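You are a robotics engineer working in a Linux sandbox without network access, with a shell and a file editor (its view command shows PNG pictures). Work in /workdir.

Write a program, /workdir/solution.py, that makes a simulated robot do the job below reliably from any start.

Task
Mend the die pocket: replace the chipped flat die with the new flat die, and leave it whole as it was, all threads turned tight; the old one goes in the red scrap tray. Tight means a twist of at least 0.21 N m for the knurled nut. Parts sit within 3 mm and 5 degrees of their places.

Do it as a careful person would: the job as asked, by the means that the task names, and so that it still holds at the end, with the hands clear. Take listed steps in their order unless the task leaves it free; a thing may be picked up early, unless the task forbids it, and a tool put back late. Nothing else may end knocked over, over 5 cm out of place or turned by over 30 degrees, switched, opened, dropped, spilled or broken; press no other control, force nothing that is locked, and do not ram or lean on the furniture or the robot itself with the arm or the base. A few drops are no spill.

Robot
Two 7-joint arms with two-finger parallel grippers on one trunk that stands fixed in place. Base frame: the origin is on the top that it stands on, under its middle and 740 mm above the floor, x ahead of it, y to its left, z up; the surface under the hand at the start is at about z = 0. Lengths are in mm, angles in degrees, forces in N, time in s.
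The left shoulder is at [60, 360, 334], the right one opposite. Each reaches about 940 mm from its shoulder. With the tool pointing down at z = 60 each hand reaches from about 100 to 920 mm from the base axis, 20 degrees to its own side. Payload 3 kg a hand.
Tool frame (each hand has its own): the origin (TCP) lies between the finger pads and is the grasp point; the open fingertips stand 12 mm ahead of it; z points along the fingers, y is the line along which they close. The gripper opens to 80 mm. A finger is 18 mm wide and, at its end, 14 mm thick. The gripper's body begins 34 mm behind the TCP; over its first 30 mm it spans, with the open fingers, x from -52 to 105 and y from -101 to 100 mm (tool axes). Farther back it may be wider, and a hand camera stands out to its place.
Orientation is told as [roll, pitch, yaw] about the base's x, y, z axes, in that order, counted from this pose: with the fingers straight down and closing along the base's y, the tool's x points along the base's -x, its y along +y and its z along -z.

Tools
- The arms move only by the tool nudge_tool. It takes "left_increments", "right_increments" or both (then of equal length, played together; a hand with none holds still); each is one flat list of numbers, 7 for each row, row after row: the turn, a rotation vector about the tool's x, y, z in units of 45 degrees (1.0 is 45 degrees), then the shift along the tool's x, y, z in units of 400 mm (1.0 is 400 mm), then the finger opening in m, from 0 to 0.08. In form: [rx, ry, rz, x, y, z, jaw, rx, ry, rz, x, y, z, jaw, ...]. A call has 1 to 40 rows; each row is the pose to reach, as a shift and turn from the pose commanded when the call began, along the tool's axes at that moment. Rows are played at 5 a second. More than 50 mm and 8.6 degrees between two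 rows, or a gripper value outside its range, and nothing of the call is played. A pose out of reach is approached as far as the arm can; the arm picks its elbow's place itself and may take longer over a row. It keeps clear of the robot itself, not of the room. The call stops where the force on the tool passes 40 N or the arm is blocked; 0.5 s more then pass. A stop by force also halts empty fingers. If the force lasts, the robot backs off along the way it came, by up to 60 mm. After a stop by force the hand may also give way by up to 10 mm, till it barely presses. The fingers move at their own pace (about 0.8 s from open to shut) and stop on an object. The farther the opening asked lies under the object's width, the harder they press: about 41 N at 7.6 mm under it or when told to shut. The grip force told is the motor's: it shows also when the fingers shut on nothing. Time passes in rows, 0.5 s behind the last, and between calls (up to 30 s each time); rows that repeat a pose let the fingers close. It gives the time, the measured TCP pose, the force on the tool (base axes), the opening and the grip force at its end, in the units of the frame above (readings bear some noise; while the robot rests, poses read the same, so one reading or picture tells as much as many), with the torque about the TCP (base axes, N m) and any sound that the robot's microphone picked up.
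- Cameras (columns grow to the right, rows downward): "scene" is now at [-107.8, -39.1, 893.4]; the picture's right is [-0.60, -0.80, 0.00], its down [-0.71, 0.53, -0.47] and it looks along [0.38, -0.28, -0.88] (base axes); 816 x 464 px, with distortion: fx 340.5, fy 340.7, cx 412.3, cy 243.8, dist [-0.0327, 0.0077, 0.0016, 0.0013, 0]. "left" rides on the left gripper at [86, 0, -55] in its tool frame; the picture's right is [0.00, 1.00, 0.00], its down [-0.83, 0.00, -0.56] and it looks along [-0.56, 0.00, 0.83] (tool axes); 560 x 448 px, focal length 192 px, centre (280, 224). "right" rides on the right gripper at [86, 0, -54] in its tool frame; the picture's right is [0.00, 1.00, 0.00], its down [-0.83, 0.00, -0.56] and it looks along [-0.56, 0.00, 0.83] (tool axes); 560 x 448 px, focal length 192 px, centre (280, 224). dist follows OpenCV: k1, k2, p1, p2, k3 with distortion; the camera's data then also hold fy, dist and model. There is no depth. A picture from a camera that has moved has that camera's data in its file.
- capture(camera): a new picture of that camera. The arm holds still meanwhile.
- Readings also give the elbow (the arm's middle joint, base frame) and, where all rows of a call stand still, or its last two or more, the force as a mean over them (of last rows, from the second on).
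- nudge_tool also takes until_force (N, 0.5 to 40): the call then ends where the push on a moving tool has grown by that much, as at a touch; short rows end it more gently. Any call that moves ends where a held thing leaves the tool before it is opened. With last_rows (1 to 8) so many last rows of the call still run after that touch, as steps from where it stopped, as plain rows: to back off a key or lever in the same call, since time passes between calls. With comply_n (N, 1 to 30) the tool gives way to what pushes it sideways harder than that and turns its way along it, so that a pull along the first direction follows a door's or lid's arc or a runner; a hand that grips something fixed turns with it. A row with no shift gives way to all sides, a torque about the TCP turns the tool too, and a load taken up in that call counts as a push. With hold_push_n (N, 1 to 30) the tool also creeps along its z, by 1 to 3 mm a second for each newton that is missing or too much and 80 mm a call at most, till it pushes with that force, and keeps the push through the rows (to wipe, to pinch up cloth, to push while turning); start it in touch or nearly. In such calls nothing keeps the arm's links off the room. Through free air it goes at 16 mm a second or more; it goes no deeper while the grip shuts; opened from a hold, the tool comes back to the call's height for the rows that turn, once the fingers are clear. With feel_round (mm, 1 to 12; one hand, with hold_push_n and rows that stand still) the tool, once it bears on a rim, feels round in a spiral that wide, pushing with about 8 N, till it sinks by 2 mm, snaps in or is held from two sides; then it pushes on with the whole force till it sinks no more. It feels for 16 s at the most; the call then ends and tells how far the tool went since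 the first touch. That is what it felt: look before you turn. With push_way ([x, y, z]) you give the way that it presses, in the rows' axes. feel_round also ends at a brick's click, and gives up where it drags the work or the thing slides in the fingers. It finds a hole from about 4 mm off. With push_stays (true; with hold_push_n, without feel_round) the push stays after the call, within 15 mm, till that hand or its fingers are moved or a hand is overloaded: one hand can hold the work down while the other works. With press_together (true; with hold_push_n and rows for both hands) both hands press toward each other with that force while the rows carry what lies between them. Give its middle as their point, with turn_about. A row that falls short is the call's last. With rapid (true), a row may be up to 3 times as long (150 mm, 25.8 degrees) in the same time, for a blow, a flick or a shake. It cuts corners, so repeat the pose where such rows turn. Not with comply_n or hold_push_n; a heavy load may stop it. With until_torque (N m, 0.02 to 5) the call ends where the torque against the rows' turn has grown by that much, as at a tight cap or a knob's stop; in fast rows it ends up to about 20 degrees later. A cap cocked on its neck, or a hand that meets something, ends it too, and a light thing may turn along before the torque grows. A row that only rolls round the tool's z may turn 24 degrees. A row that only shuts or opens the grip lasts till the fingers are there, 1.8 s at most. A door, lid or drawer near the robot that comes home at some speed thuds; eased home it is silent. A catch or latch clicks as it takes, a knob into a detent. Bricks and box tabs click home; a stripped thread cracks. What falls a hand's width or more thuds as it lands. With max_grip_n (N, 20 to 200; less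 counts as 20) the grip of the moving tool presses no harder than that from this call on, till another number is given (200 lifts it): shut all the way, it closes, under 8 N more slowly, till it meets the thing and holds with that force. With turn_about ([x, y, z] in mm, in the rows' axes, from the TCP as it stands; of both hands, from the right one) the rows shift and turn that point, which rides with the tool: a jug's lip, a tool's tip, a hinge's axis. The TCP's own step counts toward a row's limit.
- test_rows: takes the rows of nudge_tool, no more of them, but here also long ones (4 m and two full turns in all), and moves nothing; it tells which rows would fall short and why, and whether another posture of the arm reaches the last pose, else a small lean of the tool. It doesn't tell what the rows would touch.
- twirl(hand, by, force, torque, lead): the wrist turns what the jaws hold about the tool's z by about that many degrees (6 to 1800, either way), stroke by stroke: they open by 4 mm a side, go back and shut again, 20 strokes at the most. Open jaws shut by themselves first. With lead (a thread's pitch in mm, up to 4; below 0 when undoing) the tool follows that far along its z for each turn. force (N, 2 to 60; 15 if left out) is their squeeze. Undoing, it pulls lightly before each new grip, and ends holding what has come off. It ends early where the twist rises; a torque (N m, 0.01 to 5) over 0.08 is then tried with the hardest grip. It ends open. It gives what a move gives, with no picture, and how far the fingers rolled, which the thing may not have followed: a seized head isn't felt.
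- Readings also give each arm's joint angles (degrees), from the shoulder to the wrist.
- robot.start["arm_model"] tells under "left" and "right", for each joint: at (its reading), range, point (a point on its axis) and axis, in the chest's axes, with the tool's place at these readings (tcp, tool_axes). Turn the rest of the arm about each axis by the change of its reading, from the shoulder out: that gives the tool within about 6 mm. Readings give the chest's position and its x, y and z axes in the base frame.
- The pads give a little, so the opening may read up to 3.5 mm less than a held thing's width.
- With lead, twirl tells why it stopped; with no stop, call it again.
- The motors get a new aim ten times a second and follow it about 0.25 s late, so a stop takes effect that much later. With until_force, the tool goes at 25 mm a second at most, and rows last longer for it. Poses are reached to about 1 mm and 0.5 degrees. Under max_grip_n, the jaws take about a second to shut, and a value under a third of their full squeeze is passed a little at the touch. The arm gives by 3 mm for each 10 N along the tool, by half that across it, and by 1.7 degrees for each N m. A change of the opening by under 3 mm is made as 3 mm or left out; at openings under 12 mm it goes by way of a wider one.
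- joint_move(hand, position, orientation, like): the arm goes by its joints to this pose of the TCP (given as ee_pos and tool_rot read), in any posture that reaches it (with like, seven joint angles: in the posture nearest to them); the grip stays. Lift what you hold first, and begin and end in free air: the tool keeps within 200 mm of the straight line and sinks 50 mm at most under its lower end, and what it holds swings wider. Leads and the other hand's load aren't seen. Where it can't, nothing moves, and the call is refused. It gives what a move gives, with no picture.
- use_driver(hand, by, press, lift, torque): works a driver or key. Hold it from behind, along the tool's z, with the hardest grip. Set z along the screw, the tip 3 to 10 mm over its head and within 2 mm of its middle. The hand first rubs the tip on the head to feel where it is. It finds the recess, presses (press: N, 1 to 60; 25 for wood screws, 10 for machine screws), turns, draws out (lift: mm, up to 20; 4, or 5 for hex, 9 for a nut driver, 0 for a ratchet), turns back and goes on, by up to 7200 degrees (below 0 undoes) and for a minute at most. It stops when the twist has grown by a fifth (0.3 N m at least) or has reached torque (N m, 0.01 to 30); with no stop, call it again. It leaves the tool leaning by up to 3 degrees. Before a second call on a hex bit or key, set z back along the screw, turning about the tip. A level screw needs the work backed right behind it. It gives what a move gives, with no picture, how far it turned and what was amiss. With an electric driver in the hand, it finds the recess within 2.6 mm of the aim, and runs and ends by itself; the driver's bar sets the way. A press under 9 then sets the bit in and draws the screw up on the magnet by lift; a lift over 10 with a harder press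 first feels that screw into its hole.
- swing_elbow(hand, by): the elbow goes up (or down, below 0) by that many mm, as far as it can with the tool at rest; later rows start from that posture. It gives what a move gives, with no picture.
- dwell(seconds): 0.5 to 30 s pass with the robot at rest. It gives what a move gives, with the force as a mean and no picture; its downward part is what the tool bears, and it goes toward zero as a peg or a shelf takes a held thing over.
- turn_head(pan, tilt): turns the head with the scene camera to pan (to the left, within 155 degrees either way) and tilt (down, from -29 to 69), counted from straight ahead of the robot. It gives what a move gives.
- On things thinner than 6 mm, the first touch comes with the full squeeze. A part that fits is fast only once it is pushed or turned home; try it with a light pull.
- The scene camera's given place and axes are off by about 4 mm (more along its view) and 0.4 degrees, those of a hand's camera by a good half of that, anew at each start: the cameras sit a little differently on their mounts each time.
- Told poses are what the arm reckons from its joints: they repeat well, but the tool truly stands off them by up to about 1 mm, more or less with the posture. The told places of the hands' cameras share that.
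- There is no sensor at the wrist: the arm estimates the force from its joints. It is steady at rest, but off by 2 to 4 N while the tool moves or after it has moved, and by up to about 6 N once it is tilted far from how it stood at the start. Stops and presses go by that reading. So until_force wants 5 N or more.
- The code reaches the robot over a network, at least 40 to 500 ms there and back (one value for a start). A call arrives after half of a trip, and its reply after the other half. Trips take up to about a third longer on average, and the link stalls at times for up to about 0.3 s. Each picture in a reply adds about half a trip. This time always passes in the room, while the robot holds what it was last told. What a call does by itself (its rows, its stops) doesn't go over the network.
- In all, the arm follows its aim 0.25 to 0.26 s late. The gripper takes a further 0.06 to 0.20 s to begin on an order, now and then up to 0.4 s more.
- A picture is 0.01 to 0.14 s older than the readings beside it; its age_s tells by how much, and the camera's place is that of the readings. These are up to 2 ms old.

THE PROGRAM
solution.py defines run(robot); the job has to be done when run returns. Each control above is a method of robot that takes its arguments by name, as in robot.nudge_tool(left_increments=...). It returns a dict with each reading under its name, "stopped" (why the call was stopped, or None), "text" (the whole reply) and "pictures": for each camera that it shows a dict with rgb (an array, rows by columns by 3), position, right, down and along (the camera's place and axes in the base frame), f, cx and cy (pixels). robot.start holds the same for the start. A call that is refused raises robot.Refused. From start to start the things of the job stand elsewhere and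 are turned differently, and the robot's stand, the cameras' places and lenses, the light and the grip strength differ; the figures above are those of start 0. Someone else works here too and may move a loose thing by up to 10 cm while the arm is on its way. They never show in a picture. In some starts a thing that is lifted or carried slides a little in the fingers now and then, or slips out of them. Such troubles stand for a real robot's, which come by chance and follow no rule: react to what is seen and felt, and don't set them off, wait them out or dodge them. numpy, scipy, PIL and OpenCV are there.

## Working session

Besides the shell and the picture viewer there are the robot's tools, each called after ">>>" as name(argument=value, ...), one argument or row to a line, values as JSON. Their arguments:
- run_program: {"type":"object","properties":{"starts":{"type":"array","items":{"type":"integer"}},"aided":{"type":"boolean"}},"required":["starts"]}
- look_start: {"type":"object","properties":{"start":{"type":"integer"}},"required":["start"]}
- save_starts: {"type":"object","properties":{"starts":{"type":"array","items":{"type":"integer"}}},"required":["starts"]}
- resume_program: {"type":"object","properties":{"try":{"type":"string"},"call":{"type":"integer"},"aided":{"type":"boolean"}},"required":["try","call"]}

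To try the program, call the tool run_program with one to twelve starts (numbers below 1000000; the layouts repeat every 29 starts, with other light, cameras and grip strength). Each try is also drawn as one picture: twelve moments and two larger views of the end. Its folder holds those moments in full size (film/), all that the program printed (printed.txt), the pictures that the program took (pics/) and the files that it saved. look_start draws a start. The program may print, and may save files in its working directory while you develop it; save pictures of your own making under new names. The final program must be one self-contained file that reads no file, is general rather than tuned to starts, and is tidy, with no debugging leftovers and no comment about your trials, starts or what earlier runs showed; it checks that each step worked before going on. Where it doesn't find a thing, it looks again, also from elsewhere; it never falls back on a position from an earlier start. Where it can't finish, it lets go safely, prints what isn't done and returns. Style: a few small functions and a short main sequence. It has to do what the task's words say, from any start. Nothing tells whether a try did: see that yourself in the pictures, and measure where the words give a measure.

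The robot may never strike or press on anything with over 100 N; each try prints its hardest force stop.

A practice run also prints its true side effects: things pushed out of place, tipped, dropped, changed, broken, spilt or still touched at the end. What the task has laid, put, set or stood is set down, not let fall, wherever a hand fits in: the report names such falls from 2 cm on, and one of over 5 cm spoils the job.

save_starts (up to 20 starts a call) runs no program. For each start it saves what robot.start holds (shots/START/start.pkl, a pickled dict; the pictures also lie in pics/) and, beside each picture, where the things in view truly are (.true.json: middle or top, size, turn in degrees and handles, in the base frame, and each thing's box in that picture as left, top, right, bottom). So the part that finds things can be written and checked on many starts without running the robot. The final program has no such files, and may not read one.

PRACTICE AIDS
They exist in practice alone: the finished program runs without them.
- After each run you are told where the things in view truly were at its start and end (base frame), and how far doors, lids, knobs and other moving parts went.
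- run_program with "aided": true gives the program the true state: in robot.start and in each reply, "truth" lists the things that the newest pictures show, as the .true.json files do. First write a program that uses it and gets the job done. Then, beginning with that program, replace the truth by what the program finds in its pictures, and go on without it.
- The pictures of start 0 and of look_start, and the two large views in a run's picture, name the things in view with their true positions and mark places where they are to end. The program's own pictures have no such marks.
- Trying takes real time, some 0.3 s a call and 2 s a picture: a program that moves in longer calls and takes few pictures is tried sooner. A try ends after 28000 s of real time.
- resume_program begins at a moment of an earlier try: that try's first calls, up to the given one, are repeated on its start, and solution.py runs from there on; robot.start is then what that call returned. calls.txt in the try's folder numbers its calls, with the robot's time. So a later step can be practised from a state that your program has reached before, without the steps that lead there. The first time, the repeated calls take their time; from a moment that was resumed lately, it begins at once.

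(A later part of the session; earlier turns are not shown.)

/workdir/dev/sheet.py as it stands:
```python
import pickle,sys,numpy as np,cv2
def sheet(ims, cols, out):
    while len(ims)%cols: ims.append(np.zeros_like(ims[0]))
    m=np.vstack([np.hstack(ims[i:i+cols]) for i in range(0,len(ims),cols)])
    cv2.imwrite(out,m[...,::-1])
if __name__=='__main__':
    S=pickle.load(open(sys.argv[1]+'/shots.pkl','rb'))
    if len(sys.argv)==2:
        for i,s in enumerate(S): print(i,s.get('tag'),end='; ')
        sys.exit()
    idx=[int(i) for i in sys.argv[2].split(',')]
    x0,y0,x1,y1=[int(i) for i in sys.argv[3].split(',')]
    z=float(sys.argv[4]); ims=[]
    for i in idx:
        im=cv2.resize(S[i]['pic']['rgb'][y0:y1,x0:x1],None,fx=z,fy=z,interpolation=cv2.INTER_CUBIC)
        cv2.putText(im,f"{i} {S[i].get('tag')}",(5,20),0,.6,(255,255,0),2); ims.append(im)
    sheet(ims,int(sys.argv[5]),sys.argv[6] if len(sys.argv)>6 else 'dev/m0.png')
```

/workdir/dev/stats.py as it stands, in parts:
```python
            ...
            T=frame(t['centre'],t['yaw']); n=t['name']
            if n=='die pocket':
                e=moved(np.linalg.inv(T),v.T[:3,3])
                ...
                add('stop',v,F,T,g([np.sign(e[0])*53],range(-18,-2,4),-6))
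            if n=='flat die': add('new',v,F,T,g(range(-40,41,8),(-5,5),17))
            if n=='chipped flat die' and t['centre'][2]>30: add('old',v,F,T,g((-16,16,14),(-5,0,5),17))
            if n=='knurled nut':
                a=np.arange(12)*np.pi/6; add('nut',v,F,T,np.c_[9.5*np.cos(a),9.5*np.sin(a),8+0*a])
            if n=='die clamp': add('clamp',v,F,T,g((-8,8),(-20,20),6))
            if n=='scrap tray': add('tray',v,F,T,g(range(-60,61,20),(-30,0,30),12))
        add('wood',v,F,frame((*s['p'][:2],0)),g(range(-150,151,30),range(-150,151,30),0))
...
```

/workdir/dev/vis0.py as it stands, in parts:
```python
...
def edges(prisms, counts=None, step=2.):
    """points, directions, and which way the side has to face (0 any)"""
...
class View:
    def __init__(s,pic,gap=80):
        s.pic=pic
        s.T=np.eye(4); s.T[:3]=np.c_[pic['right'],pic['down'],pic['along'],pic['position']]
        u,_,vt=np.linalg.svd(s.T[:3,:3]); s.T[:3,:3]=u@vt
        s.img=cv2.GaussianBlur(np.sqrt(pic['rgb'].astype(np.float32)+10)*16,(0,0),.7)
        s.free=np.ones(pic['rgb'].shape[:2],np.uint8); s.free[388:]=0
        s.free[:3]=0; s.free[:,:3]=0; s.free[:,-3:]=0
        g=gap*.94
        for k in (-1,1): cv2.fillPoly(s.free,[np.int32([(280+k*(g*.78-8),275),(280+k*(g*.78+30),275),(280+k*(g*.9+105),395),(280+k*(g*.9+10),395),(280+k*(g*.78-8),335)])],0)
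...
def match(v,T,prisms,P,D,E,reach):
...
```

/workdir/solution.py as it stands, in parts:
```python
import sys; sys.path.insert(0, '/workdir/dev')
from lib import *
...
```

```bash
mkdir -p /workdir/src && cd /workdir && cat > src/1_shapes.py <<'E'
"""Mend the die pocket: nuts and clamps off, chipped die to the tray, new die in, clamps and nuts on.

Lengths are in mm and angles in degrees. Poses are 4 x 4 matrices in the base frame. A hand's frame
is its tool frame turned half round about y, so that a hand pointing down has its z axis up.
"""
from collections import namedtuple
from itertools import product

import cv2
import numpy as np
from scipy.spatial.transform import Rotation


class Mishap(Exception):
    """A step did not work; it can be tried again after a fresh look."""


class GiveUp(Exception):
    """The job cannot be finished."""


# ---------------------------------------------------------------- geometry

def frame(x=0., y=0., z=0., yaw=0., pitch=0., roll=0.):
    pose = np.eye(4)
    pose[:3, :3] = Rotation.from_euler('ZYX', [yaw, pitch, roll], degrees=True).as_matrix()
    pose[:3, 3] = x, y, z
    return pose


def nudged(pose, step, axes=np.eye(3)):
    """The pose(s) shifted by step[:3] and turned about their origin by step[3:], both along axes."""
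    out = np.array(pose)
    out[..., :3, :3] = Rotation.from_rotvec(step[..., 3:] @ axes.T, degrees=True).as_matrix() @ out[..., :3, :3]
    out[..., :3, 3] += step[..., :3] @ axes.T
    return out


def raised(pose, height):
    return frame(z=height) @ pose


def placed(pose, points):
    return points @ np.swapaxes(pose[..., :3, :3], -1, -2) + pose[..., None, :3, 3]


def relative(origin, pose):
    return np.linalg.inv(origin) @ pose


def apart(a, b):
    """Distance and angle between two poses."""
    between = relative(a, b)
    return np.linalg.norm(between[:3, 3]), np.degrees(Rotation.from_matrix(between[:3, :3]).magnitude())


def tilt(pose):
    return np.degrees(np.arccos(np.clip(pose[..., 2, 2], -1, 1)))


def wrap(angle):
    return (angle + 180) % 360 - 180


def grid(*axes):
    return np.array(list(product(*axes)), float)


# ---------------------------------------------------------------- the things of the job

WOOD, BLUE, RED, YELLOW, GREY, DARK = 1, 2, 4, 8, 16, 32
METAL = GREY | DARK
CORNERS = grid((-1, 1), (-1, 1), (-1, 1))
FLIPS = [frame(), frame(yaw=180), frame(roll=180), frame(pitch=180)]

# A box or an upright cylinder. edges names the ones that show well: 'outline', 'top', 'all' or none.
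Solid = namedtuple('Solid', 'centre size colours edges round', defaults=('', False))

POCKET = [Solid((0, 0, 0), (150, 92, 16), BLUE, 'outline')] + [
    solid for side in (-1, 1) for solid in (
        Solid((33.2 * side, 24.1, 25), (28.2, 39.8, 34), METAL, 'top'),     # post
        Solid((53.4 * side, -10, 15.4), (11, 28, 14.8), METAL, 'top'),      # end stop
        Solid((33.1 * side, -21.5, 11.5), (23, 5.8, 7), METAL, 'top'),      # front lip
        Solid((33.1 * side, 16, 55), (8, 8, 26), METAL),                    # stud
        Solid((33.1 * side, 34, 47), (6, 6, 10), METAL))]                   # pin
TRAY = [Solid((0, 0, 0), (160, 100, 30), RED, 'outline')]
TRAY_WALLS = [Solid((0, 0, -13), (160, 100, 4), RED)] + [
    solid for side in (-1, 1) for solid in (Solid((77 * side, 0, 0), (6, 100, 30), RED),
                                            Solid((0, 47 * side, 0), (160, 6, 30), RED))]
OLD_DIE = [Solid((0, 0, 0), (90, 20, 34), METAL | RED, 'all')]
NEW_DIE = [Solid((0, 0, 0), (90, 20, 34), METAL, 'all')]
CLAMP = [Solid((0, 0, 0), (50, 26, 12), YELLOW, 'all'),
         Solid((0, 0, 0), (9, 9, 12), METAL, 'all', True), Solid((18, 0, 0), (7.5, 7.5, 12), METAL, 'all', True)]
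NUT = [Solid((0, 0, 0), (28, 28, 16), DARK, 'outline', True), Solid((0, 0, 0), (9, 9, 16), METAL, 'all', True)]

DIE_SEAT = frame(0, -6.8, 25)
CLAMP_SEATS = [frame(33.1 * side, 16, 48, yaw=90) for side in (-1, 1)]
NUT_SEATS = [frame(33.1 * side, 16, 62) for side in (-1, 1)]
THREAD, PITCH, TIGHT = 7.6, 1.25, 0.21      # a nut's travel and lead in mm, its least twist in N m


def edge_points(solid):
    """Rows of [point, normal of one face, normal of the other] along a solid's edges."""
    half, axes = np.divide(solid.size, 2), np.eye(3)
    if solid.round:
        turns = np.linspace(0, 2 * np.pi, int(1.6 * solid.size[0]), endpoint=False)
        rows = [(half * (out + cap), out, cap) for cap in (axes[2], -axes[2])
                for out in np.c_[np.cos(turns), np.sin(turns), 0 * turns]]
    else:
        rows = [(half * (a * axes[k - 1] + b * axes[k - 2]) + along * axes[k], a * axes[k - 1], b * axes[k - 2])
                for k, a, b in product(range(3), (-1, 1), (-1, 1))
                for along in np.linspace(3 - half[k], half[k] - 3, int(half[k] / 1.3))]
    return [(point + solid.centre, a, b) for point, a, b in rows if solid.edges != 'top' or max(a[2], b[2]) > 0]


class Thing:
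    """A rigid thing. Its first solid is its body; twins are the turns that leave it as it was."""

    def __init__(self, name, solids, twins=FLIPS[:1], walls=None, mark=None):
        self.name, self.solids, self.twins, self.walls = name, solids, np.array(twins), walls or solids
        self.half, self.colours = np.divide(solids[0].size, 2), solids[0].colours
        self.mark = mark            # picture of its top face, which tells its ends apart
        self.pose = None
        rows = [(row, k, solid.edges != 'outline') for k, solid in enumerate(solids) if solid.edges
                for row in edge_points(solid)]
        self.edges, self.owners, self.creases = map(np.array, zip(*rows))

    def depth(self, pose):
        """How far it reaches below its middle."""
        up = abs(pose[..., 2, :3])
        if self.solids[0].round:
            return np.hypot(up[..., 0], up[..., 1]) * self.half[0] + up[..., 2] * self.half[2]
        return up @ self.half


def boxes(pose, solids):
    return [(pose @ frame(*solid.centre), np.divide(solid.size, 2), solid.colours) for solid in solids]


def fingers(jaw):
    """Points on the two fingers and their links, in the hand's frame."""
    pad = grid((-9, 0, 9), (0, 7, 14), (-12, -4, 4, 12))
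    link = np.array([(x, y + .8 * z, z) for x, y, z in grid((-10, 0, 10), (0, 9, 18), (13, 20, 27, 34))])
    return [(np.vstack([pad, link]) + (0, jaw / 2, 0)) * (1, side, 1) for side in (-1, 1)]


def clamp_mark():
    x, y = np.meshgrid(np.arange(-23, 23.1, .5), np.arange(-8, 8.1, .5))
    return np.float32((np.hypot(x, y) > 4.5) & (np.hypot(x - 18, y) > 3.7))


E
cat > src/2_vision.py <<'E'
# ---------------------------------------------------------------- seeing

def classify(rgb):
    """Each pixel's colour class, white-balanced on the wooden table."""
    image = cv2.GaussianBlur(np.float32(rgb), (0, 0), .7) + 4
    tint, wood_tint = np.log(image[..., ::2] / image[..., 1:2]), np.array([.21, -.33])
    off = np.linalg.norm(tint - wood_tint, axis=2)
    wood = np.median(image[off <= max(.17, off.min())], axis=0)
    red, blue = np.moveaxis(tint - np.log(wood[::2] / wood[1]) + wood_tint, 2, 0)
    tests = [blue - red > .22, (red > .45) & (blue > -.4), blue < -.62, red - blue > .3, image[..., 1] > .62 * wood[1]]
    return np.uint8(np.select(tests, [BLUE, RED, YELLOW, WOOD, GREY], DARK))


def read(image, pixels):
    """The image's values at sub-pixel places; zero outside it."""
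    places = np.float32(pixels).reshape(-1, pixels.shape[-2], 2)
    return cv2.remap(image, places, None, cv2.INTER_LINEAR).reshape(pixels.shape[:-1] + image.shape[2:])


class View:
    """A picture and the place it was taken from."""

    def __init__(self, picture, mount=np.eye(4), hand=None, jaw=None):
        rgb, self.focal, self.centre = picture['rgb'], picture['f'], np.array([picture['cx'], picture['cy']]) - .5
        if 'dist' in picture:
            lens = np.array([[self.focal, 0, self.centre[0]], [0, self.focal, self.centre[1]], [0, 0, 1]])
            rgb = cv2.undistort(rgb, lens, np.array(picture['dist'], float))
        u, _, v = np.linalg.svd(np.c_[picture['right'], picture['down'], picture['along']])
        self.pose = frame(*picture['position'])
        self.pose[:3, :3] = u @ v
        self.pose = self.pose @ mount
        self.tones = cv2.GaussianBlur(16 * np.sqrt(np.float32(rgb) + 10), (0, 0), .7)
        self.colours = classify(rgb)
        self.open = np.ones(rgb.shape[:2], np.uint8)
        if hand is not None:        # the gripper's body and fingers hide a part of the picture
            self.open[-58:] = 0
            for finger in fingers(jaw):
                self.open[self.shadow(placed(hand, finger), 4)] = 0

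    def project(self, points, mount=np.eye(4)):
        seen = placed(np.linalg.inv(self.pose @ mount), points)
        return np.clip(seen[..., :2] / np.maximum(seen[..., 2:], 1) * self.focal + self.centre, -5000, 5000)

    def unproject(self, pixels, heights):
        rays = np.c_[(pixels - self.centre) / self.focal, np.ones(len(pixels))] @ self.pose[:3, :3].T
        return self.pose[:3, 3] + rays * ((heights - self.pose[2, 3]) / np.minimum(rays[:, 2], -.01))[:, None]

    def shadow(self, points, margin=0):
        """The pixels that the hull of these points covers."""
        mask, hull = np.zeros_like(self.open), cv2.convexHull(np.int32(self.project(points).round()))
        cv2.fillConvexPoly(mask, hull, 1)
        if margin:
            cv2.polylines(mask, [hull], True, 1, 2 * margin)
        return mask > 0

    def expected(self, solids):
        """For each pixel, the colours that these boxes may give it."""
        colours = np.zeros_like(self.open)
        for pose, half, colour in solids:
            colours[self.shadow(placed(pose, CORNERS * half), 2)] |= colour
        return colours

    def face(self, pose, thing, shape):
        """The middle of the thing's top face at two pixels to the mm, or None if it is turned away."""
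        eye = relative(pose, self.pose)[:3, 3]
        if eye[2] - thing.half[2] < .25 * np.linalg.norm(eye):
            return None
        y, x = (np.indices(shape) - (np.array(shape)[:, None, None] - 1) / 2) / 2
        return read(self.tones, self.project(placed(pose, np.dstack([x, y, 0 * x + thing.half[2]]))))[..., 1].copy()


def blocked(points, eye, solids):
    """For each box and point, whether the box stands between the point and the eye."""
    back = np.linalg.inv([pose for pose, _, _ in solids])
    half = np.array([half for _, half, _ in solids])[:, None] - .2
    start = placed(back, points)
    ray = placed(back, eye[None]) - start + 1e-9
    a, b = (-half - start) / ray, (half - start) / ray
    return np.minimum(a, b).max(axis=2).clip(0) < np.maximum(a, b).min(axis=2).clip(None, 1)


def match_edges(view, thing, pose, others, mount, reach):
    """The thing's visible edge points, each with its normal in the picture and the nearest real edge."""
    points, eye = placed(pose, thing.edges[:, 0]), (view.pose @ mount)[:3, 3]
    faces = thing.edges[:, 1:] @ pose[:3, :3].T
    facing = np.einsum('nfk,nk->nf', faces, eye - points) > 0
    hidden = blocked(points, eye, boxes(pose, thing.solids) + others)
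    hidden[thing.owners, np.arange(len(points))] = False
    pixels = view.project(points, mount)
    seen = facing.any(1) & (thing.creases | ~facing.all(1)) & ~hidden.any(0) & (read(view.open, pixels) > 0)
    along = view.project(points + .1 * np.cross(faces[:, 0], faces[:, 1]), mount) - pixels
    normals = along[:, ::-1] * (1, -1) / (np.linalg.norm(along, axis=1, keepdims=True) + 1e-9)
    steps = np.arange(-reach - .75, reach + .8, .25)
    profile = read(view.tones, pixels[:, None] + steps[:, None] * normals[:, None])
    slope, steps = np.linalg.norm(profile[:, 4:] - profile[:, :-4], axis=2), steps[3:-3]
    peaks = (slope[:, 1:-1] >= slope[:, :-2]) & (slope[:, 1:-1] > slope[:, 2:])
    strength = slope[:, 1:-1] * peaks * np.exp(-.5 * (steps / reach) ** 2)
    found = pixels + steps[strength.argmax(1), None] * normals
    weight = np.clip(strength.max(1) / 25, 0, 1) * (strength.max(1) > 6)
    return thing.edges[seen, 0], normals[seen], found[seen], weight[seen]


Fit = namedtuple('Fit', 'quality pose mount')


def refine(thing, views, others, guess, give, axes=np.eye(3), mount_give=(0,) * 6):
    """Fit the thing's edges to the pictures. give says how far the guess may be off along and about axes."""
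    give, state = np.r_[give, mount_give], np.zeros(12)

    def unpack(state):
        return nudged(guess, (state * give)[:6], axes), nudged(np.eye(4), (state * give)[6:])

    def misses(state):
        pose, mount = unpack(state)
        return np.concatenate([((view.project(placed(pose, points), mount) - found) * normals).sum(1)
                               for view, (points, normals, found, _) in zip(views, matches)])

    for reach in (7, 5, 4, 3, 2, 1.5):
        matches = [match_edges(view, thing, unpack(state)[0], others, unpack(state)[1], reach) for view in views]
        strength = np.concatenate([match[3] for match in matches])
        if len(strength) < 15:
            return Fit(0, guess, np.eye(4))
        miss = misses(state)
        slopes = np.array([misses(state + .01 * step) - miss for step in np.eye(12)]).T / .01
        for _ in range(4):
            weight = 80 * len(views) / len(miss) * strength / (1 + (3 * miss / reach) ** 2)
            step = np.linalg.solve(slopes.T * weight @ slopes + np.eye(12), slopes.T * weight @ miss + state)
            state, miss = state - step, miss - slopes @ step
    pose, mount = unpack(state)
    return Fit(np.mean((strength > 0) & (abs(miss) < 1)) * colour_match(thing, views, others, pose), pose, mount)


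def colour_match(thing, views, others, pose):
    """The share of the thing's outline that has its colours; a half counts in full, as metal mirrors."""
    right = total = 0
    for view in views:
        area = view.shadow(placed(pose, CORNERS * thing.half * .85)) & (view.open > 0)
        own = view.colours & thing.colours > 0
        right += np.sum(area & own)
        total += np.sum(area & (own | (view.colours & view.expected(others) & (METAL | YELLOW) == 0)))
    return min(1, 2 * right / max(total, 1))


FACE_POINTS = np.array([[np.roll([1, (2 * n + 1) / 34 - 1, (2 * (21 * n % 34) + 1) / 34 - 1], k)
                         for n in range(34)] for k in range(3)])


def covered(view, image, poses, half):
    """For each pose, the image summed over the area that a box takes up, in square mm."""
    eye = placed(np.linalg.inv(poses), view.pose[None, :3, 3])[:, 0]
    areas = abs(eye) / np.linalg.norm(eye, axis=1, keepdims=True) * 4 * half.prod() / half
    points = (FACE_POINTS * (half * np.sign(eye))[:, None, None]).reshape(len(poses), -1, 3)
    return (read(image, view.project(placed(poses, points))).reshape(len(poses), 3, -1).mean(2) * areas).sum(1)


def search(thing, views, others, rests, lying):
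    """The pose that best covers a patch of the thing's colours which no other thing accounts for.

    rests are the ways up to try. The thing is taken to be lying on the table, or else to lean anyhow.
    """
    random, inner, outer, seeds = np.random.default_rng(0), [], [], []
    for view in views:
        odd = (view.colours & (view.expected(others) | WOOD) == 0) & (view.open > 0)
        own = odd & (view.colours & thing.colours > 0)
        bare = ~own & (view.colours & (WOOD | BLUE | RED) > 0) & (view.open > 0)
        inner.append(np.float32(own) + odd - .7 * bare)
        outer.append(np.float32(odd))
        span = int(3 * thing.half[0] * view.focal / view.pose[2, 3])
        chance = (own * (1 - cv2.blur(outer[-1], (span, span)).astype(float)) ** 4).ravel() + 1e-9
        picks = random.choice(len(chance), 4000 // len(views), p=chance / chance.sum())
        poses = nudged(np.array(rests)[random.integers(len(rests), size=len(picks))],
                       np.outer(random.uniform(0, 360, len(picks)), (0, 0, 0, 0, 0, 1)))
        heights = thing.depth(poses) + (0 if lying else random.uniform(0, 70, len(picks)))
        poses[:, :3, 3] = view.unproject(np.c_[picks % own.shape[1], picks // own.shape[1]], heights)
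        seeds.append(poses)
    poses, give = np.vstack(seeds), np.array((1, 1, 0, 0, 0, 2) if lying else (1, 1, 1, 2, 2, 2))
    for spread in (7, 6, 5, 4, 3, 2, 1.5, 1, .7, .5):
        scores = sum(covered(view, a, poses, thing.half) - covered(view, b, poses, thing.half + 7)
                     for view, a, b in zip(views, inner, outer)) / len(views) / (2 * thing.half.prod() / thing.half).sum()
        scores -= (poses[:, 2, 3] < thing.depth(poses) - 2) + (abs(poses[:, :2, 3] - (300, 0)) > (420, 650)).any(1)
        best = poses[np.argsort(-scores)[:40]]
        poses = np.vstack([best, nudged(np.repeat(best, 25, 0), random.normal(size=(1000, 6)) * give * spread)])
    return scores.max(), best[0]


def likeness(thing, views, pose, unseen):
    """How well the top face matches the thing's mark; unseen if no picture shows that face."""
    faces = [view.face(pose, thing, np.add(thing.mark.shape, 6)) for view in views]
    return max((cv2.matchTemplate(face, thing.mark, cv2.TM_CCOEFF_NORMED).max() for face in faces if face is not None),
               default=unseen)


E
cat > dev/tv.py <<'E'
import sys,glob,pickle,json,time,os
sys.path.insert(0,'/workdir/dev')
from sheet import sheet
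exec(open('/workdir/src/1_shapes.py').read()+open('/workdir/src/2_vision.py').read())
np.set_printoptions(suppress=True,precision=2,linewidth=200)
def true_pose(t):
    n=t['name']; c=list(t['centre'])
    if n=='die pocket': c[2]=8
    return frame(*c,yaw=t['yaw']+(90 if n=='die clamp' else 0),roll=t['tilt'])
KIND={'die pocket':POCKET,'flat die':NEW_DIE,'chipped flat die':OLD_DIE,'die clamp':CLAMP,'knurled nut':NUT,'scrap tray':TRAY}
TH={k:Thing(k,v) for k,v in KIND.items()}
def yaw_of(T): return np.degrees(np.arctan2(T[1,0],T[0,0]))
def hview(s,mount=np.eye(4)):
    H=frame(*s['p']); H[:3,:3]=s['R']@np.diag([-1.,1,-1])
    v=View(s['pic'],mount,H,s.get('gap',80)); v.hand=H; v.rgb=s['pic']['rgb']; return v
def overlay(v,items,others=[],box=(0,0,560,448),z=1.5,text=''):
    x0,y0,x1,y1=box; rgb=v.rgb.copy()
    rgb[cv2.morphologyEx(v.open,cv2.MORPH_GRADIENT,np.ones((2,2),np.uint8))>0]=(0,255,255)
    im=cv2.resize(rgb[y0:y1,x0:x1],None,fx=z,fy=z,interpolation=cv2.INTER_CUBIC)
    for th,T in items:
        P,n,f,w=match_edges(v,th,T,others,np.eye(4),1.5)
        for u,g in zip(v.project(placed(T,P)),w):
            cv2.circle(im,tuple(np.int32(((u+.5-[x0,y0])*z-.5)*16)),16,(0,255,0) if g else (255,0,255),-1,cv2.LINE_AA,4)
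    cv2.putText(im,text,(5,18),0,.55,(255,255,0),2)
    return im
E
cat > dev/t_scene.py <<'E'
exec(open('/workdir/dev/tv.py').read())
data=[(f.split('/')[1],)+tuple(pickle.load(open(f,'rb')).values()) for f in sorted(glob.glob('runs/015_*/scene.pkl'))]
data+=[(str(i),pickle.load(open(f'shots/{i}/start.pkl','rb'))['pictures']['scene'],json.load(open(f'shots/{i}/pics/000_scene.true.json'))['things']) for i in range(0,29,2)]
for name,pic,truth in data:
    v=View(pic); others=[]; out=[]; t0=time.time()
    for n in ('die pocket','scrap tray','flat die'):
        s,T=search(TH[n],[v],others,[frame()],True)
        others+=boxes(T,[Solid((0,0,25),(160,100,70),255)]) if n=='die pocket' else boxes(T,KIND[n])
        tr=[t for t in truth if t['name']==n]
        out.append('%s %5.2f '%(n[-6:],s)+('d %s yaw %5.1f'%((T[:2,3]-tr[0]['centre'][:2]).round(0),(yaw_of(T)-tr[0]['yaw']+90)%180-90) if tr else str(T[:2,3].round())).ljust(26))
    print(name.ljust(12),*out,'%.1fs'%(time.time()-t0))
E
python dev/t_scene.py
```

```text
015_start0   pocket  0.67 d [ 5. -3.] yaw  -0.6      p tray  1.30 [405.  75.]                at die  0.74 d [368. 601.] yaw -81.4    0.8s
015_start11  pocket  0.67 d [-3.  7.] yaw -10.6      p tray  1.24 [404. 174.]                at die  0.90 d [5. 0.] yaw   4.6        0.8s
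015_start14  pocket  0.71 d [ 1. -2.] yaw   0.4      p tray  1.25 [400. 183.]                at die  0.74 d [399. 672.] yaw -47.2    0.8s
015_start17  pocket  0.50 d [  6. -10.] yaw  -2.0    p tray  1.33 [288. -55.]                at die  0.75 d [ 356. -112.] yaw -86.8  0.6s
015_start19  pocket  0.58 d [-6.  3.] yaw   4.9      p tray  1.24 [395. 138.]                at die  0.91 d [-6.  5.] yaw   0.6      0.7s
015_start22  pocket  0.65 d [-3. -5.] yaw  -1.5      p tray  1.24 [403.  82.]                at die  0.74 d [370. 720.] yaw -18.6    0.7s
015_start24  pocket  0.74 d [-5. -4.] yaw   0.6      p tray  1.24 [345. 123.]                at die  0.80 d [ 0. -3.] yaw  -2.0      0.8s
015_start28  pocket  0.88 d [ 538. -326.] yaw  34.6  p tray  1.30 [307. 137.]                at die  0.74 d [ 4. -2.] yaw   0.9      1.0s
015_start4   pocket  0.64 d [  6. -14.] yaw  -2.2    p tray  1.26 [357. 173.]                at die  0.83 d [  6. -18.] yaw  -0.0    1.0s
015_start5   pocket  0.65 d [-434.  681.] yaw  58.4  p tray  1.36 [ 121. -130.]              at die  0.63 d [12.  4.] yaw   5.4      0.9s
015_start7   pocket  0.87 d [ 448. -390.] yaw  38.9  p tray  1.31 [296. 131.]                at die  0.70 d [419. 495.] yaw -41.3    0.8s
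015_start9   pocket  0.76 d [-2. -9.] yaw  -2.1      p tray  1.28 [402. 176.]                at die  0.72 d [138. 100.] yaw -83.4    0.8s
0            pocket  0.66 d [ 2. -5.] yaw  -1.0      p tray  1.24 d [ 3. -1.] yaw  -0.0      at die  0.77 d [465. 574.] yaw -79.1    0.8s
2            pocket  0.58 d [-1. -9.] yaw  -4.3      p tray  1.28 d [  4. -10.] yaw   4.1    at die  0.75 d [212. -41.] yaw -40.3    0.8s
4            pocket  0.64 d [  5. -17.] yaw  -0.5    p tray  1.23 d [ 6. -6.] yaw   0.8      at die  0.82 d [  6. -16.] yaw  -0.7    0.9s
6            pocket  0.66 d [-1.  7.] yaw  -1.7      p tray  1.27 d [-3.  3.] yaw  -1.8      at die  0.73 d [141. 596.] yaw  79.5    0.9s
8            pocket  0.65 d [-8. -3.] yaw   1.2      p tray  1.27 d [ -4. -11.] yaw   4.4    at die  0.74 d [108. 407.] yaw -70.6    0.9s
10           pocket  0.59 d [6. 6.] yaw   8.8        p tray  1.30 d [4. 3.] yaw   3.7        at die  0.81 d [438. 592.] yaw  73.8    0.7s
12           pocket  0.51 d [444. 633.] yaw  64.4    p tray  1.28 d [-4. -9.] yaw  -0.1      at die  0.71 d [-180.  665.] yaw  23.7  0.7s
14           pocket  0.74 d [ 0. -1.] yaw   0.8      p tray  1.23 d [2. 7.] yaw   2.6        at die  0.70 d [401. 670.] yaw -49.3    0.8s
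16           pocket  0.63 d [ 3. -1.] yaw   0.1      p tray  1.31 d [0. 2.] yaw   1.7        at die  0.75 d [352. 669.] yaw  -1.2    0.7s
18           pocket  0.63 d [2. 1.] yaw   4.3        p tray  1.31 d [11.  1.] yaw   2.9      at die  0.79 d [ 7. -3.] yaw   1.3      0.8s
20           pocket  0.60 d [-4.  2.] yaw   4.1      p tray  1.29 d [ 8. -0.] yaw   3.9      at die  0.96 d [ 4. -4.] yaw  -1.8      0.8s
22           pocket  0.67 d [ 0. -2.] yaw  -3.6      p tray  1.23 d [ 1. -4.] yaw  -0.1      at die  0.71 d [ 2. -1.] yaw  -2.7      0.8s
24           pocket  0.67 d [-5. -0.] yaw  -0.3      p tray  1.27 d [-9. -5.] yaw   2.4      at die  0.79 d [-3. -1.] yaw   5.1      0.8s
26           pocket  0.65 d [-2. -1.] yaw   2.0      p tray  1.28 d [-7. -4.] yaw   9.1      at die  0.74 d [302. 465.] yaw -58.9    0.7s
28           pocket  0.90 d [ 538. -287.] yaw  30.6  p tray  1.28 d [ 3. -3.] yaw   9.4      at die  0.75 d [ 8. -3.] yaw   1.3      0.7s
```

```bash
cd /workdir && ls -la . src dev && cat src/1_shapes.py
```

```text
.:
total 36
drwxr-xr-x  8 agent agent 4096 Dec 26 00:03 .
drwxr-xr-x 22 root  root  4096 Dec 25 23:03 ..
drwxr-xr-x  3 agent agent 4096 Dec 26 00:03 dev
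drwxr-xr-x  2 agent agent 4096 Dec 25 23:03 pics
drwxr-xr-x 33 agent agent 4096 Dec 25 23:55 runs
drwxr-xr-x 42 agent agent 4096 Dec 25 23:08 shots
-rw-r--r--  1 agent agent  558 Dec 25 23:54 solution.py
drwxr-xr-x  2 agent agent 4096 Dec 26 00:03 src
drwxr-xr-x  3 agent agent 4096 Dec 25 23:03 start0

dev:
total 5044
drwxr-xr-x 3 agent agent    4096 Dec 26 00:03 .
drwxr-xr-x 8 agent agent    4096 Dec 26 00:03 ..
drwxr-xr-x 2 agent agent    4096 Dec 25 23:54 __pycache__
-rw-r--r-- 1 agent agent    1336 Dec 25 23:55 cls.py
-rw-r--r-- 1 agent agent    1854 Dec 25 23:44 fitgeo.py
-rw-r--r-- 1 agent agent    3129 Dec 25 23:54 lib.py
-rw-r--r-- 1 agent agent 1990442 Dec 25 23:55 m0.png
-rw-r--r-- 1 agent agent 3121750 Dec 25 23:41 m1.png
-rw-r--r-- 1 agent agent     846 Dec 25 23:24 sheet.py
-rwxr-xr-x 1 agent agent     292 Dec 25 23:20 short.sh
-rw-r--r-- 1 agent agent    2205 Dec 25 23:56 stats.py
-rw-r--r-- 1 agent agent     899 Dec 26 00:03 t_scene.py
-rw-r--r-- 1 agent agent    1402 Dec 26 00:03 tv.py
-rw-r--r-- 1 agent agent    3846 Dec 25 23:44 vis0.py

src:
total 28
drwxr-xr-x 2 agent agent  4096 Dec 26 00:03 .
drwxr-xr-x 8 agent agent  4096 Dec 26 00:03 ..
-rw-r--r-- 1 agent agent  6307 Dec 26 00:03 1_shapes.py
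-rw-r--r-- 1 agent agent 10639 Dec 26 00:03 2_vision.py
"""Mend the die pocket: nuts and clamps off, chipped die to the tray, new die in, clamps and nuts on.

Lengths are in mm and angles in degrees. Poses are 4 x 4 matrices in the base frame. A hand's frame
is its tool frame turned half round about y, so that a hand pointing down has its z axis up.
"""
from collections import namedtuple
from itertools import product

import cv2
import numpy as np
from scipy.spatial.transform import Rotation


class Mishap(Exception):
    """A step did not work; it can be tried again after a fresh look."""


class GiveUp(Exception):
    """The job cannot be finished."""


# ---------------------------------------------------------------- geometry

def frame(x=0., y=0., z=0., yaw=0., pitch=0., roll=0.):
    pose = np.eye(4)
    pose[:3, :3] = Rotation.from_euler('ZYX', [yaw, pitch, roll], degrees=True).as_matrix()
    pose[:3, 3] = x, y, z
    return pose


def nudged(pose, step, axes=np.eye(3)):
    """The pose(s) shifted by step[:3] and turned about their origin by step[3:], both along axes."""
    out = np.array(pose)
    out[..., :3, :3] = Rotation.from_rotvec(step[..., 3:] @ axes.T, degrees=True).as_matrix() @ out[..., :3, :3]
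    out[..., :3, 3] += step[..., :3] @ axes.T
    return out


def raised(pose, height):
    return frame(z=height) @ pose


def placed(pose, points):
    return points @ np.swapaxes(pose[..., :3, :3], -1, -2) + pose[..., None, :3, 3]


def relative(origin, pose):
    return np.linalg.inv(origin) @ pose


def apart(a, b):
    """Distance and angle between two poses."""
    between = relative(a, b)
    return np.linalg.norm(between[:3, 3]), np.degrees(Rotation.from_matrix(between[:3, :3]).magnitude())


def tilt(pose):
    return np.degrees(np.arccos(np.clip(pose[..., 2, 2], -1, 1)))


def wrap(angle):
    return (angle + 180) % 360 - 180


def grid(*axes):
    return np.array(list(product(*axes)), float)


# ---------------------------------------------------------------- the things of the job

WOOD, BLUE, RED, YELLOW, GREY, DARK = 1, 2, 4, 8, 16, 32
METAL = GREY | DARK
CORNERS = grid((-1, 1), (-1, 1), (-1, 1))
FLIPS = [frame(), frame(yaw=180), frame(roll=180), frame(pitch=180)]

# A box or an upright cylinder. edges names the ones that show well: 'outline', 'top', 'all' or none.
Solid = namedtuple('Solid', 'centre size colours edges round', defaults=('', False))

POCKET = [Solid((0, 0, 0), (150, 92, 16), BLUE, 'outline')] + [
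    solid for side in (-1, 1) for solid in (
        Solid((33.2 * side, 24.1, 25), (28.2, 39.8, 34), METAL, 'top'),     # post
        Solid((53.4 * side, -10, 15.4), (11, 28, 14.8), METAL, 'top'),      # end stop
        Solid((33.1 * side, -21.5, 11.5), (23, 5.8, 7), METAL, 'top'),      # front lip
        Solid((33.1 * side, 16, 55), (8, 8, 26), METAL),                    # stud
        Solid((33.1 * side, 34, 47), (6, 6, 10), METAL))]                   # pin
TRAY = [Solid((0, 0, 0), (160, 100, 30), RED, 'outline')]
TRAY_WALLS = [Solid((0, 0, -13), (160, 100, 4), RED)] + [
    solid for side in (-1, 1) for solid in (Solid((77 * side, 0, 0), (6, 100, 30), RED),
                                            Solid((0, 47 * side, 0), (160, 6, 30), RED))]
OLD_DIE = [Solid((0, 0, 0), (90, 20, 34), METAL | RED, 'all')]
NEW_DIE = [Solid((0, 0, 0), (90, 20, 34), METAL, 'all')]
CLAMP = [Solid((0, 0, 0), (50, 26, 12), YELLOW, 'all'),
         Solid((0, 0, 0), (9, 9, 12), METAL, 'all', True), Solid((18, 0, 0), (7.5, 7.5, 12), METAL, 'all', True)]
NUT = [Solid((0, 0, 0), (28, 28, 16), DARK, 'outline', True), Solid((0, 0, 0), (9, 9, 16), METAL, 'all', True)]

DIE_SEAT = frame(0, -6.8, 25)
CLAMP_SEATS = [frame(33.1 * side, 16, 48, yaw=90) for side in (-1, 1)]
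NUT_SEATS = [frame(33.1 * side, 16, 62) for side in (-1, 1)]
THREAD, PITCH, TIGHT = 7.6, 1.25, 0.21      # a nut's travel and lead in mm, its least twist in N m


def edge_points(solid):
    """Rows of [point, normal of one face, normal of the other] along a solid's edges."""
    half, axes = np.divide(solid.size, 2), np.eye(3)
    if solid.round:
        turns = np.linspace(0, 2 * np.pi, int(1.6 * solid.size[0]), endpoint=False)
        rows = [(half * (out + cap), out, cap) for cap in (axes[2], -axes[2])
                for out in np.c_[np.cos(turns), np.sin(turns), 0 * turns]]
    else:
        rows = [(half * (a * axes[k - 1] + b * axes[k - 2]) + along * axes[k], a * axes[k - 1], b * axes[k - 2])
                for k, a, b in product(range(3), (-1, 1), (-1, 1))
                for along in np.linspace(3 - half[k], half[k] - 3, int(half[k] / 1.3))]
    return [(point + solid.centre, a, b) for point, a, b in rows if solid.edges != 'top' or max(a[2], b[2]) > 0]


class Thing:
    """A rigid thing. Its first solid is its body; twins are the turns that leave it as it was."""

    def __init__(self, name, solids, twins=FLIPS[:1], walls=None, mark=None):
        self.name, self.solids, self.twins, self.walls = name, solids, np.array(twins), walls or solids
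        self.half, self.colours = np.divide(solids[0].size, 2), solids[0].colours
        self.mark = mark            # picture of its top face, which tells its ends apart
        self.pose = None
        rows = [(row, k, solid.edges != 'outline') for k, solid in enumerate(solids) if solid.edges
                for row in edge_points(solid)]
        self.edges, self.owners, self.creases = map(np.array, zip(*rows))

    def depth(self, pose):
        """How far it reaches below its middle."""
        up = abs(pose[..., 2, :3])
        if self.solids[0].round:
            return np.hypot(up[..., 0], up[..., 1]) * self.half[0] + up[..., 2] * self.half[2]
        return up @ self.half


def boxes(pose, solids):
    return [(pose @ frame(*solid.centre), np.divide(solid.size, 2), solid.colours) for solid in solids]


def fingers(jaw):
    """Points on the two fingers and their links, in the hand's frame."""
    pad = grid((-9, 0, 9), (0, 7, 14), (-12, -4, 4, 12))
    link = np.array([(x, y + .8 * z, z) for x, y, z in grid((-10, 0, 10), (0, 9, 18), (13, 20, 27, 34))])
    return [(np.vstack([pad, link]) + (0, jaw / 2, 0)) * (1, side, 1) for side in (-1, 1)]


def clamp_mark():
    x, y = np.meshgrid(np.arange(-23, 23.1, .5), np.arange(-8, 8.1, .5))
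    return np.float32((np.hypot(x, y) > 4.5) & (np.hypot(x - 18, y) > 3.7))
```

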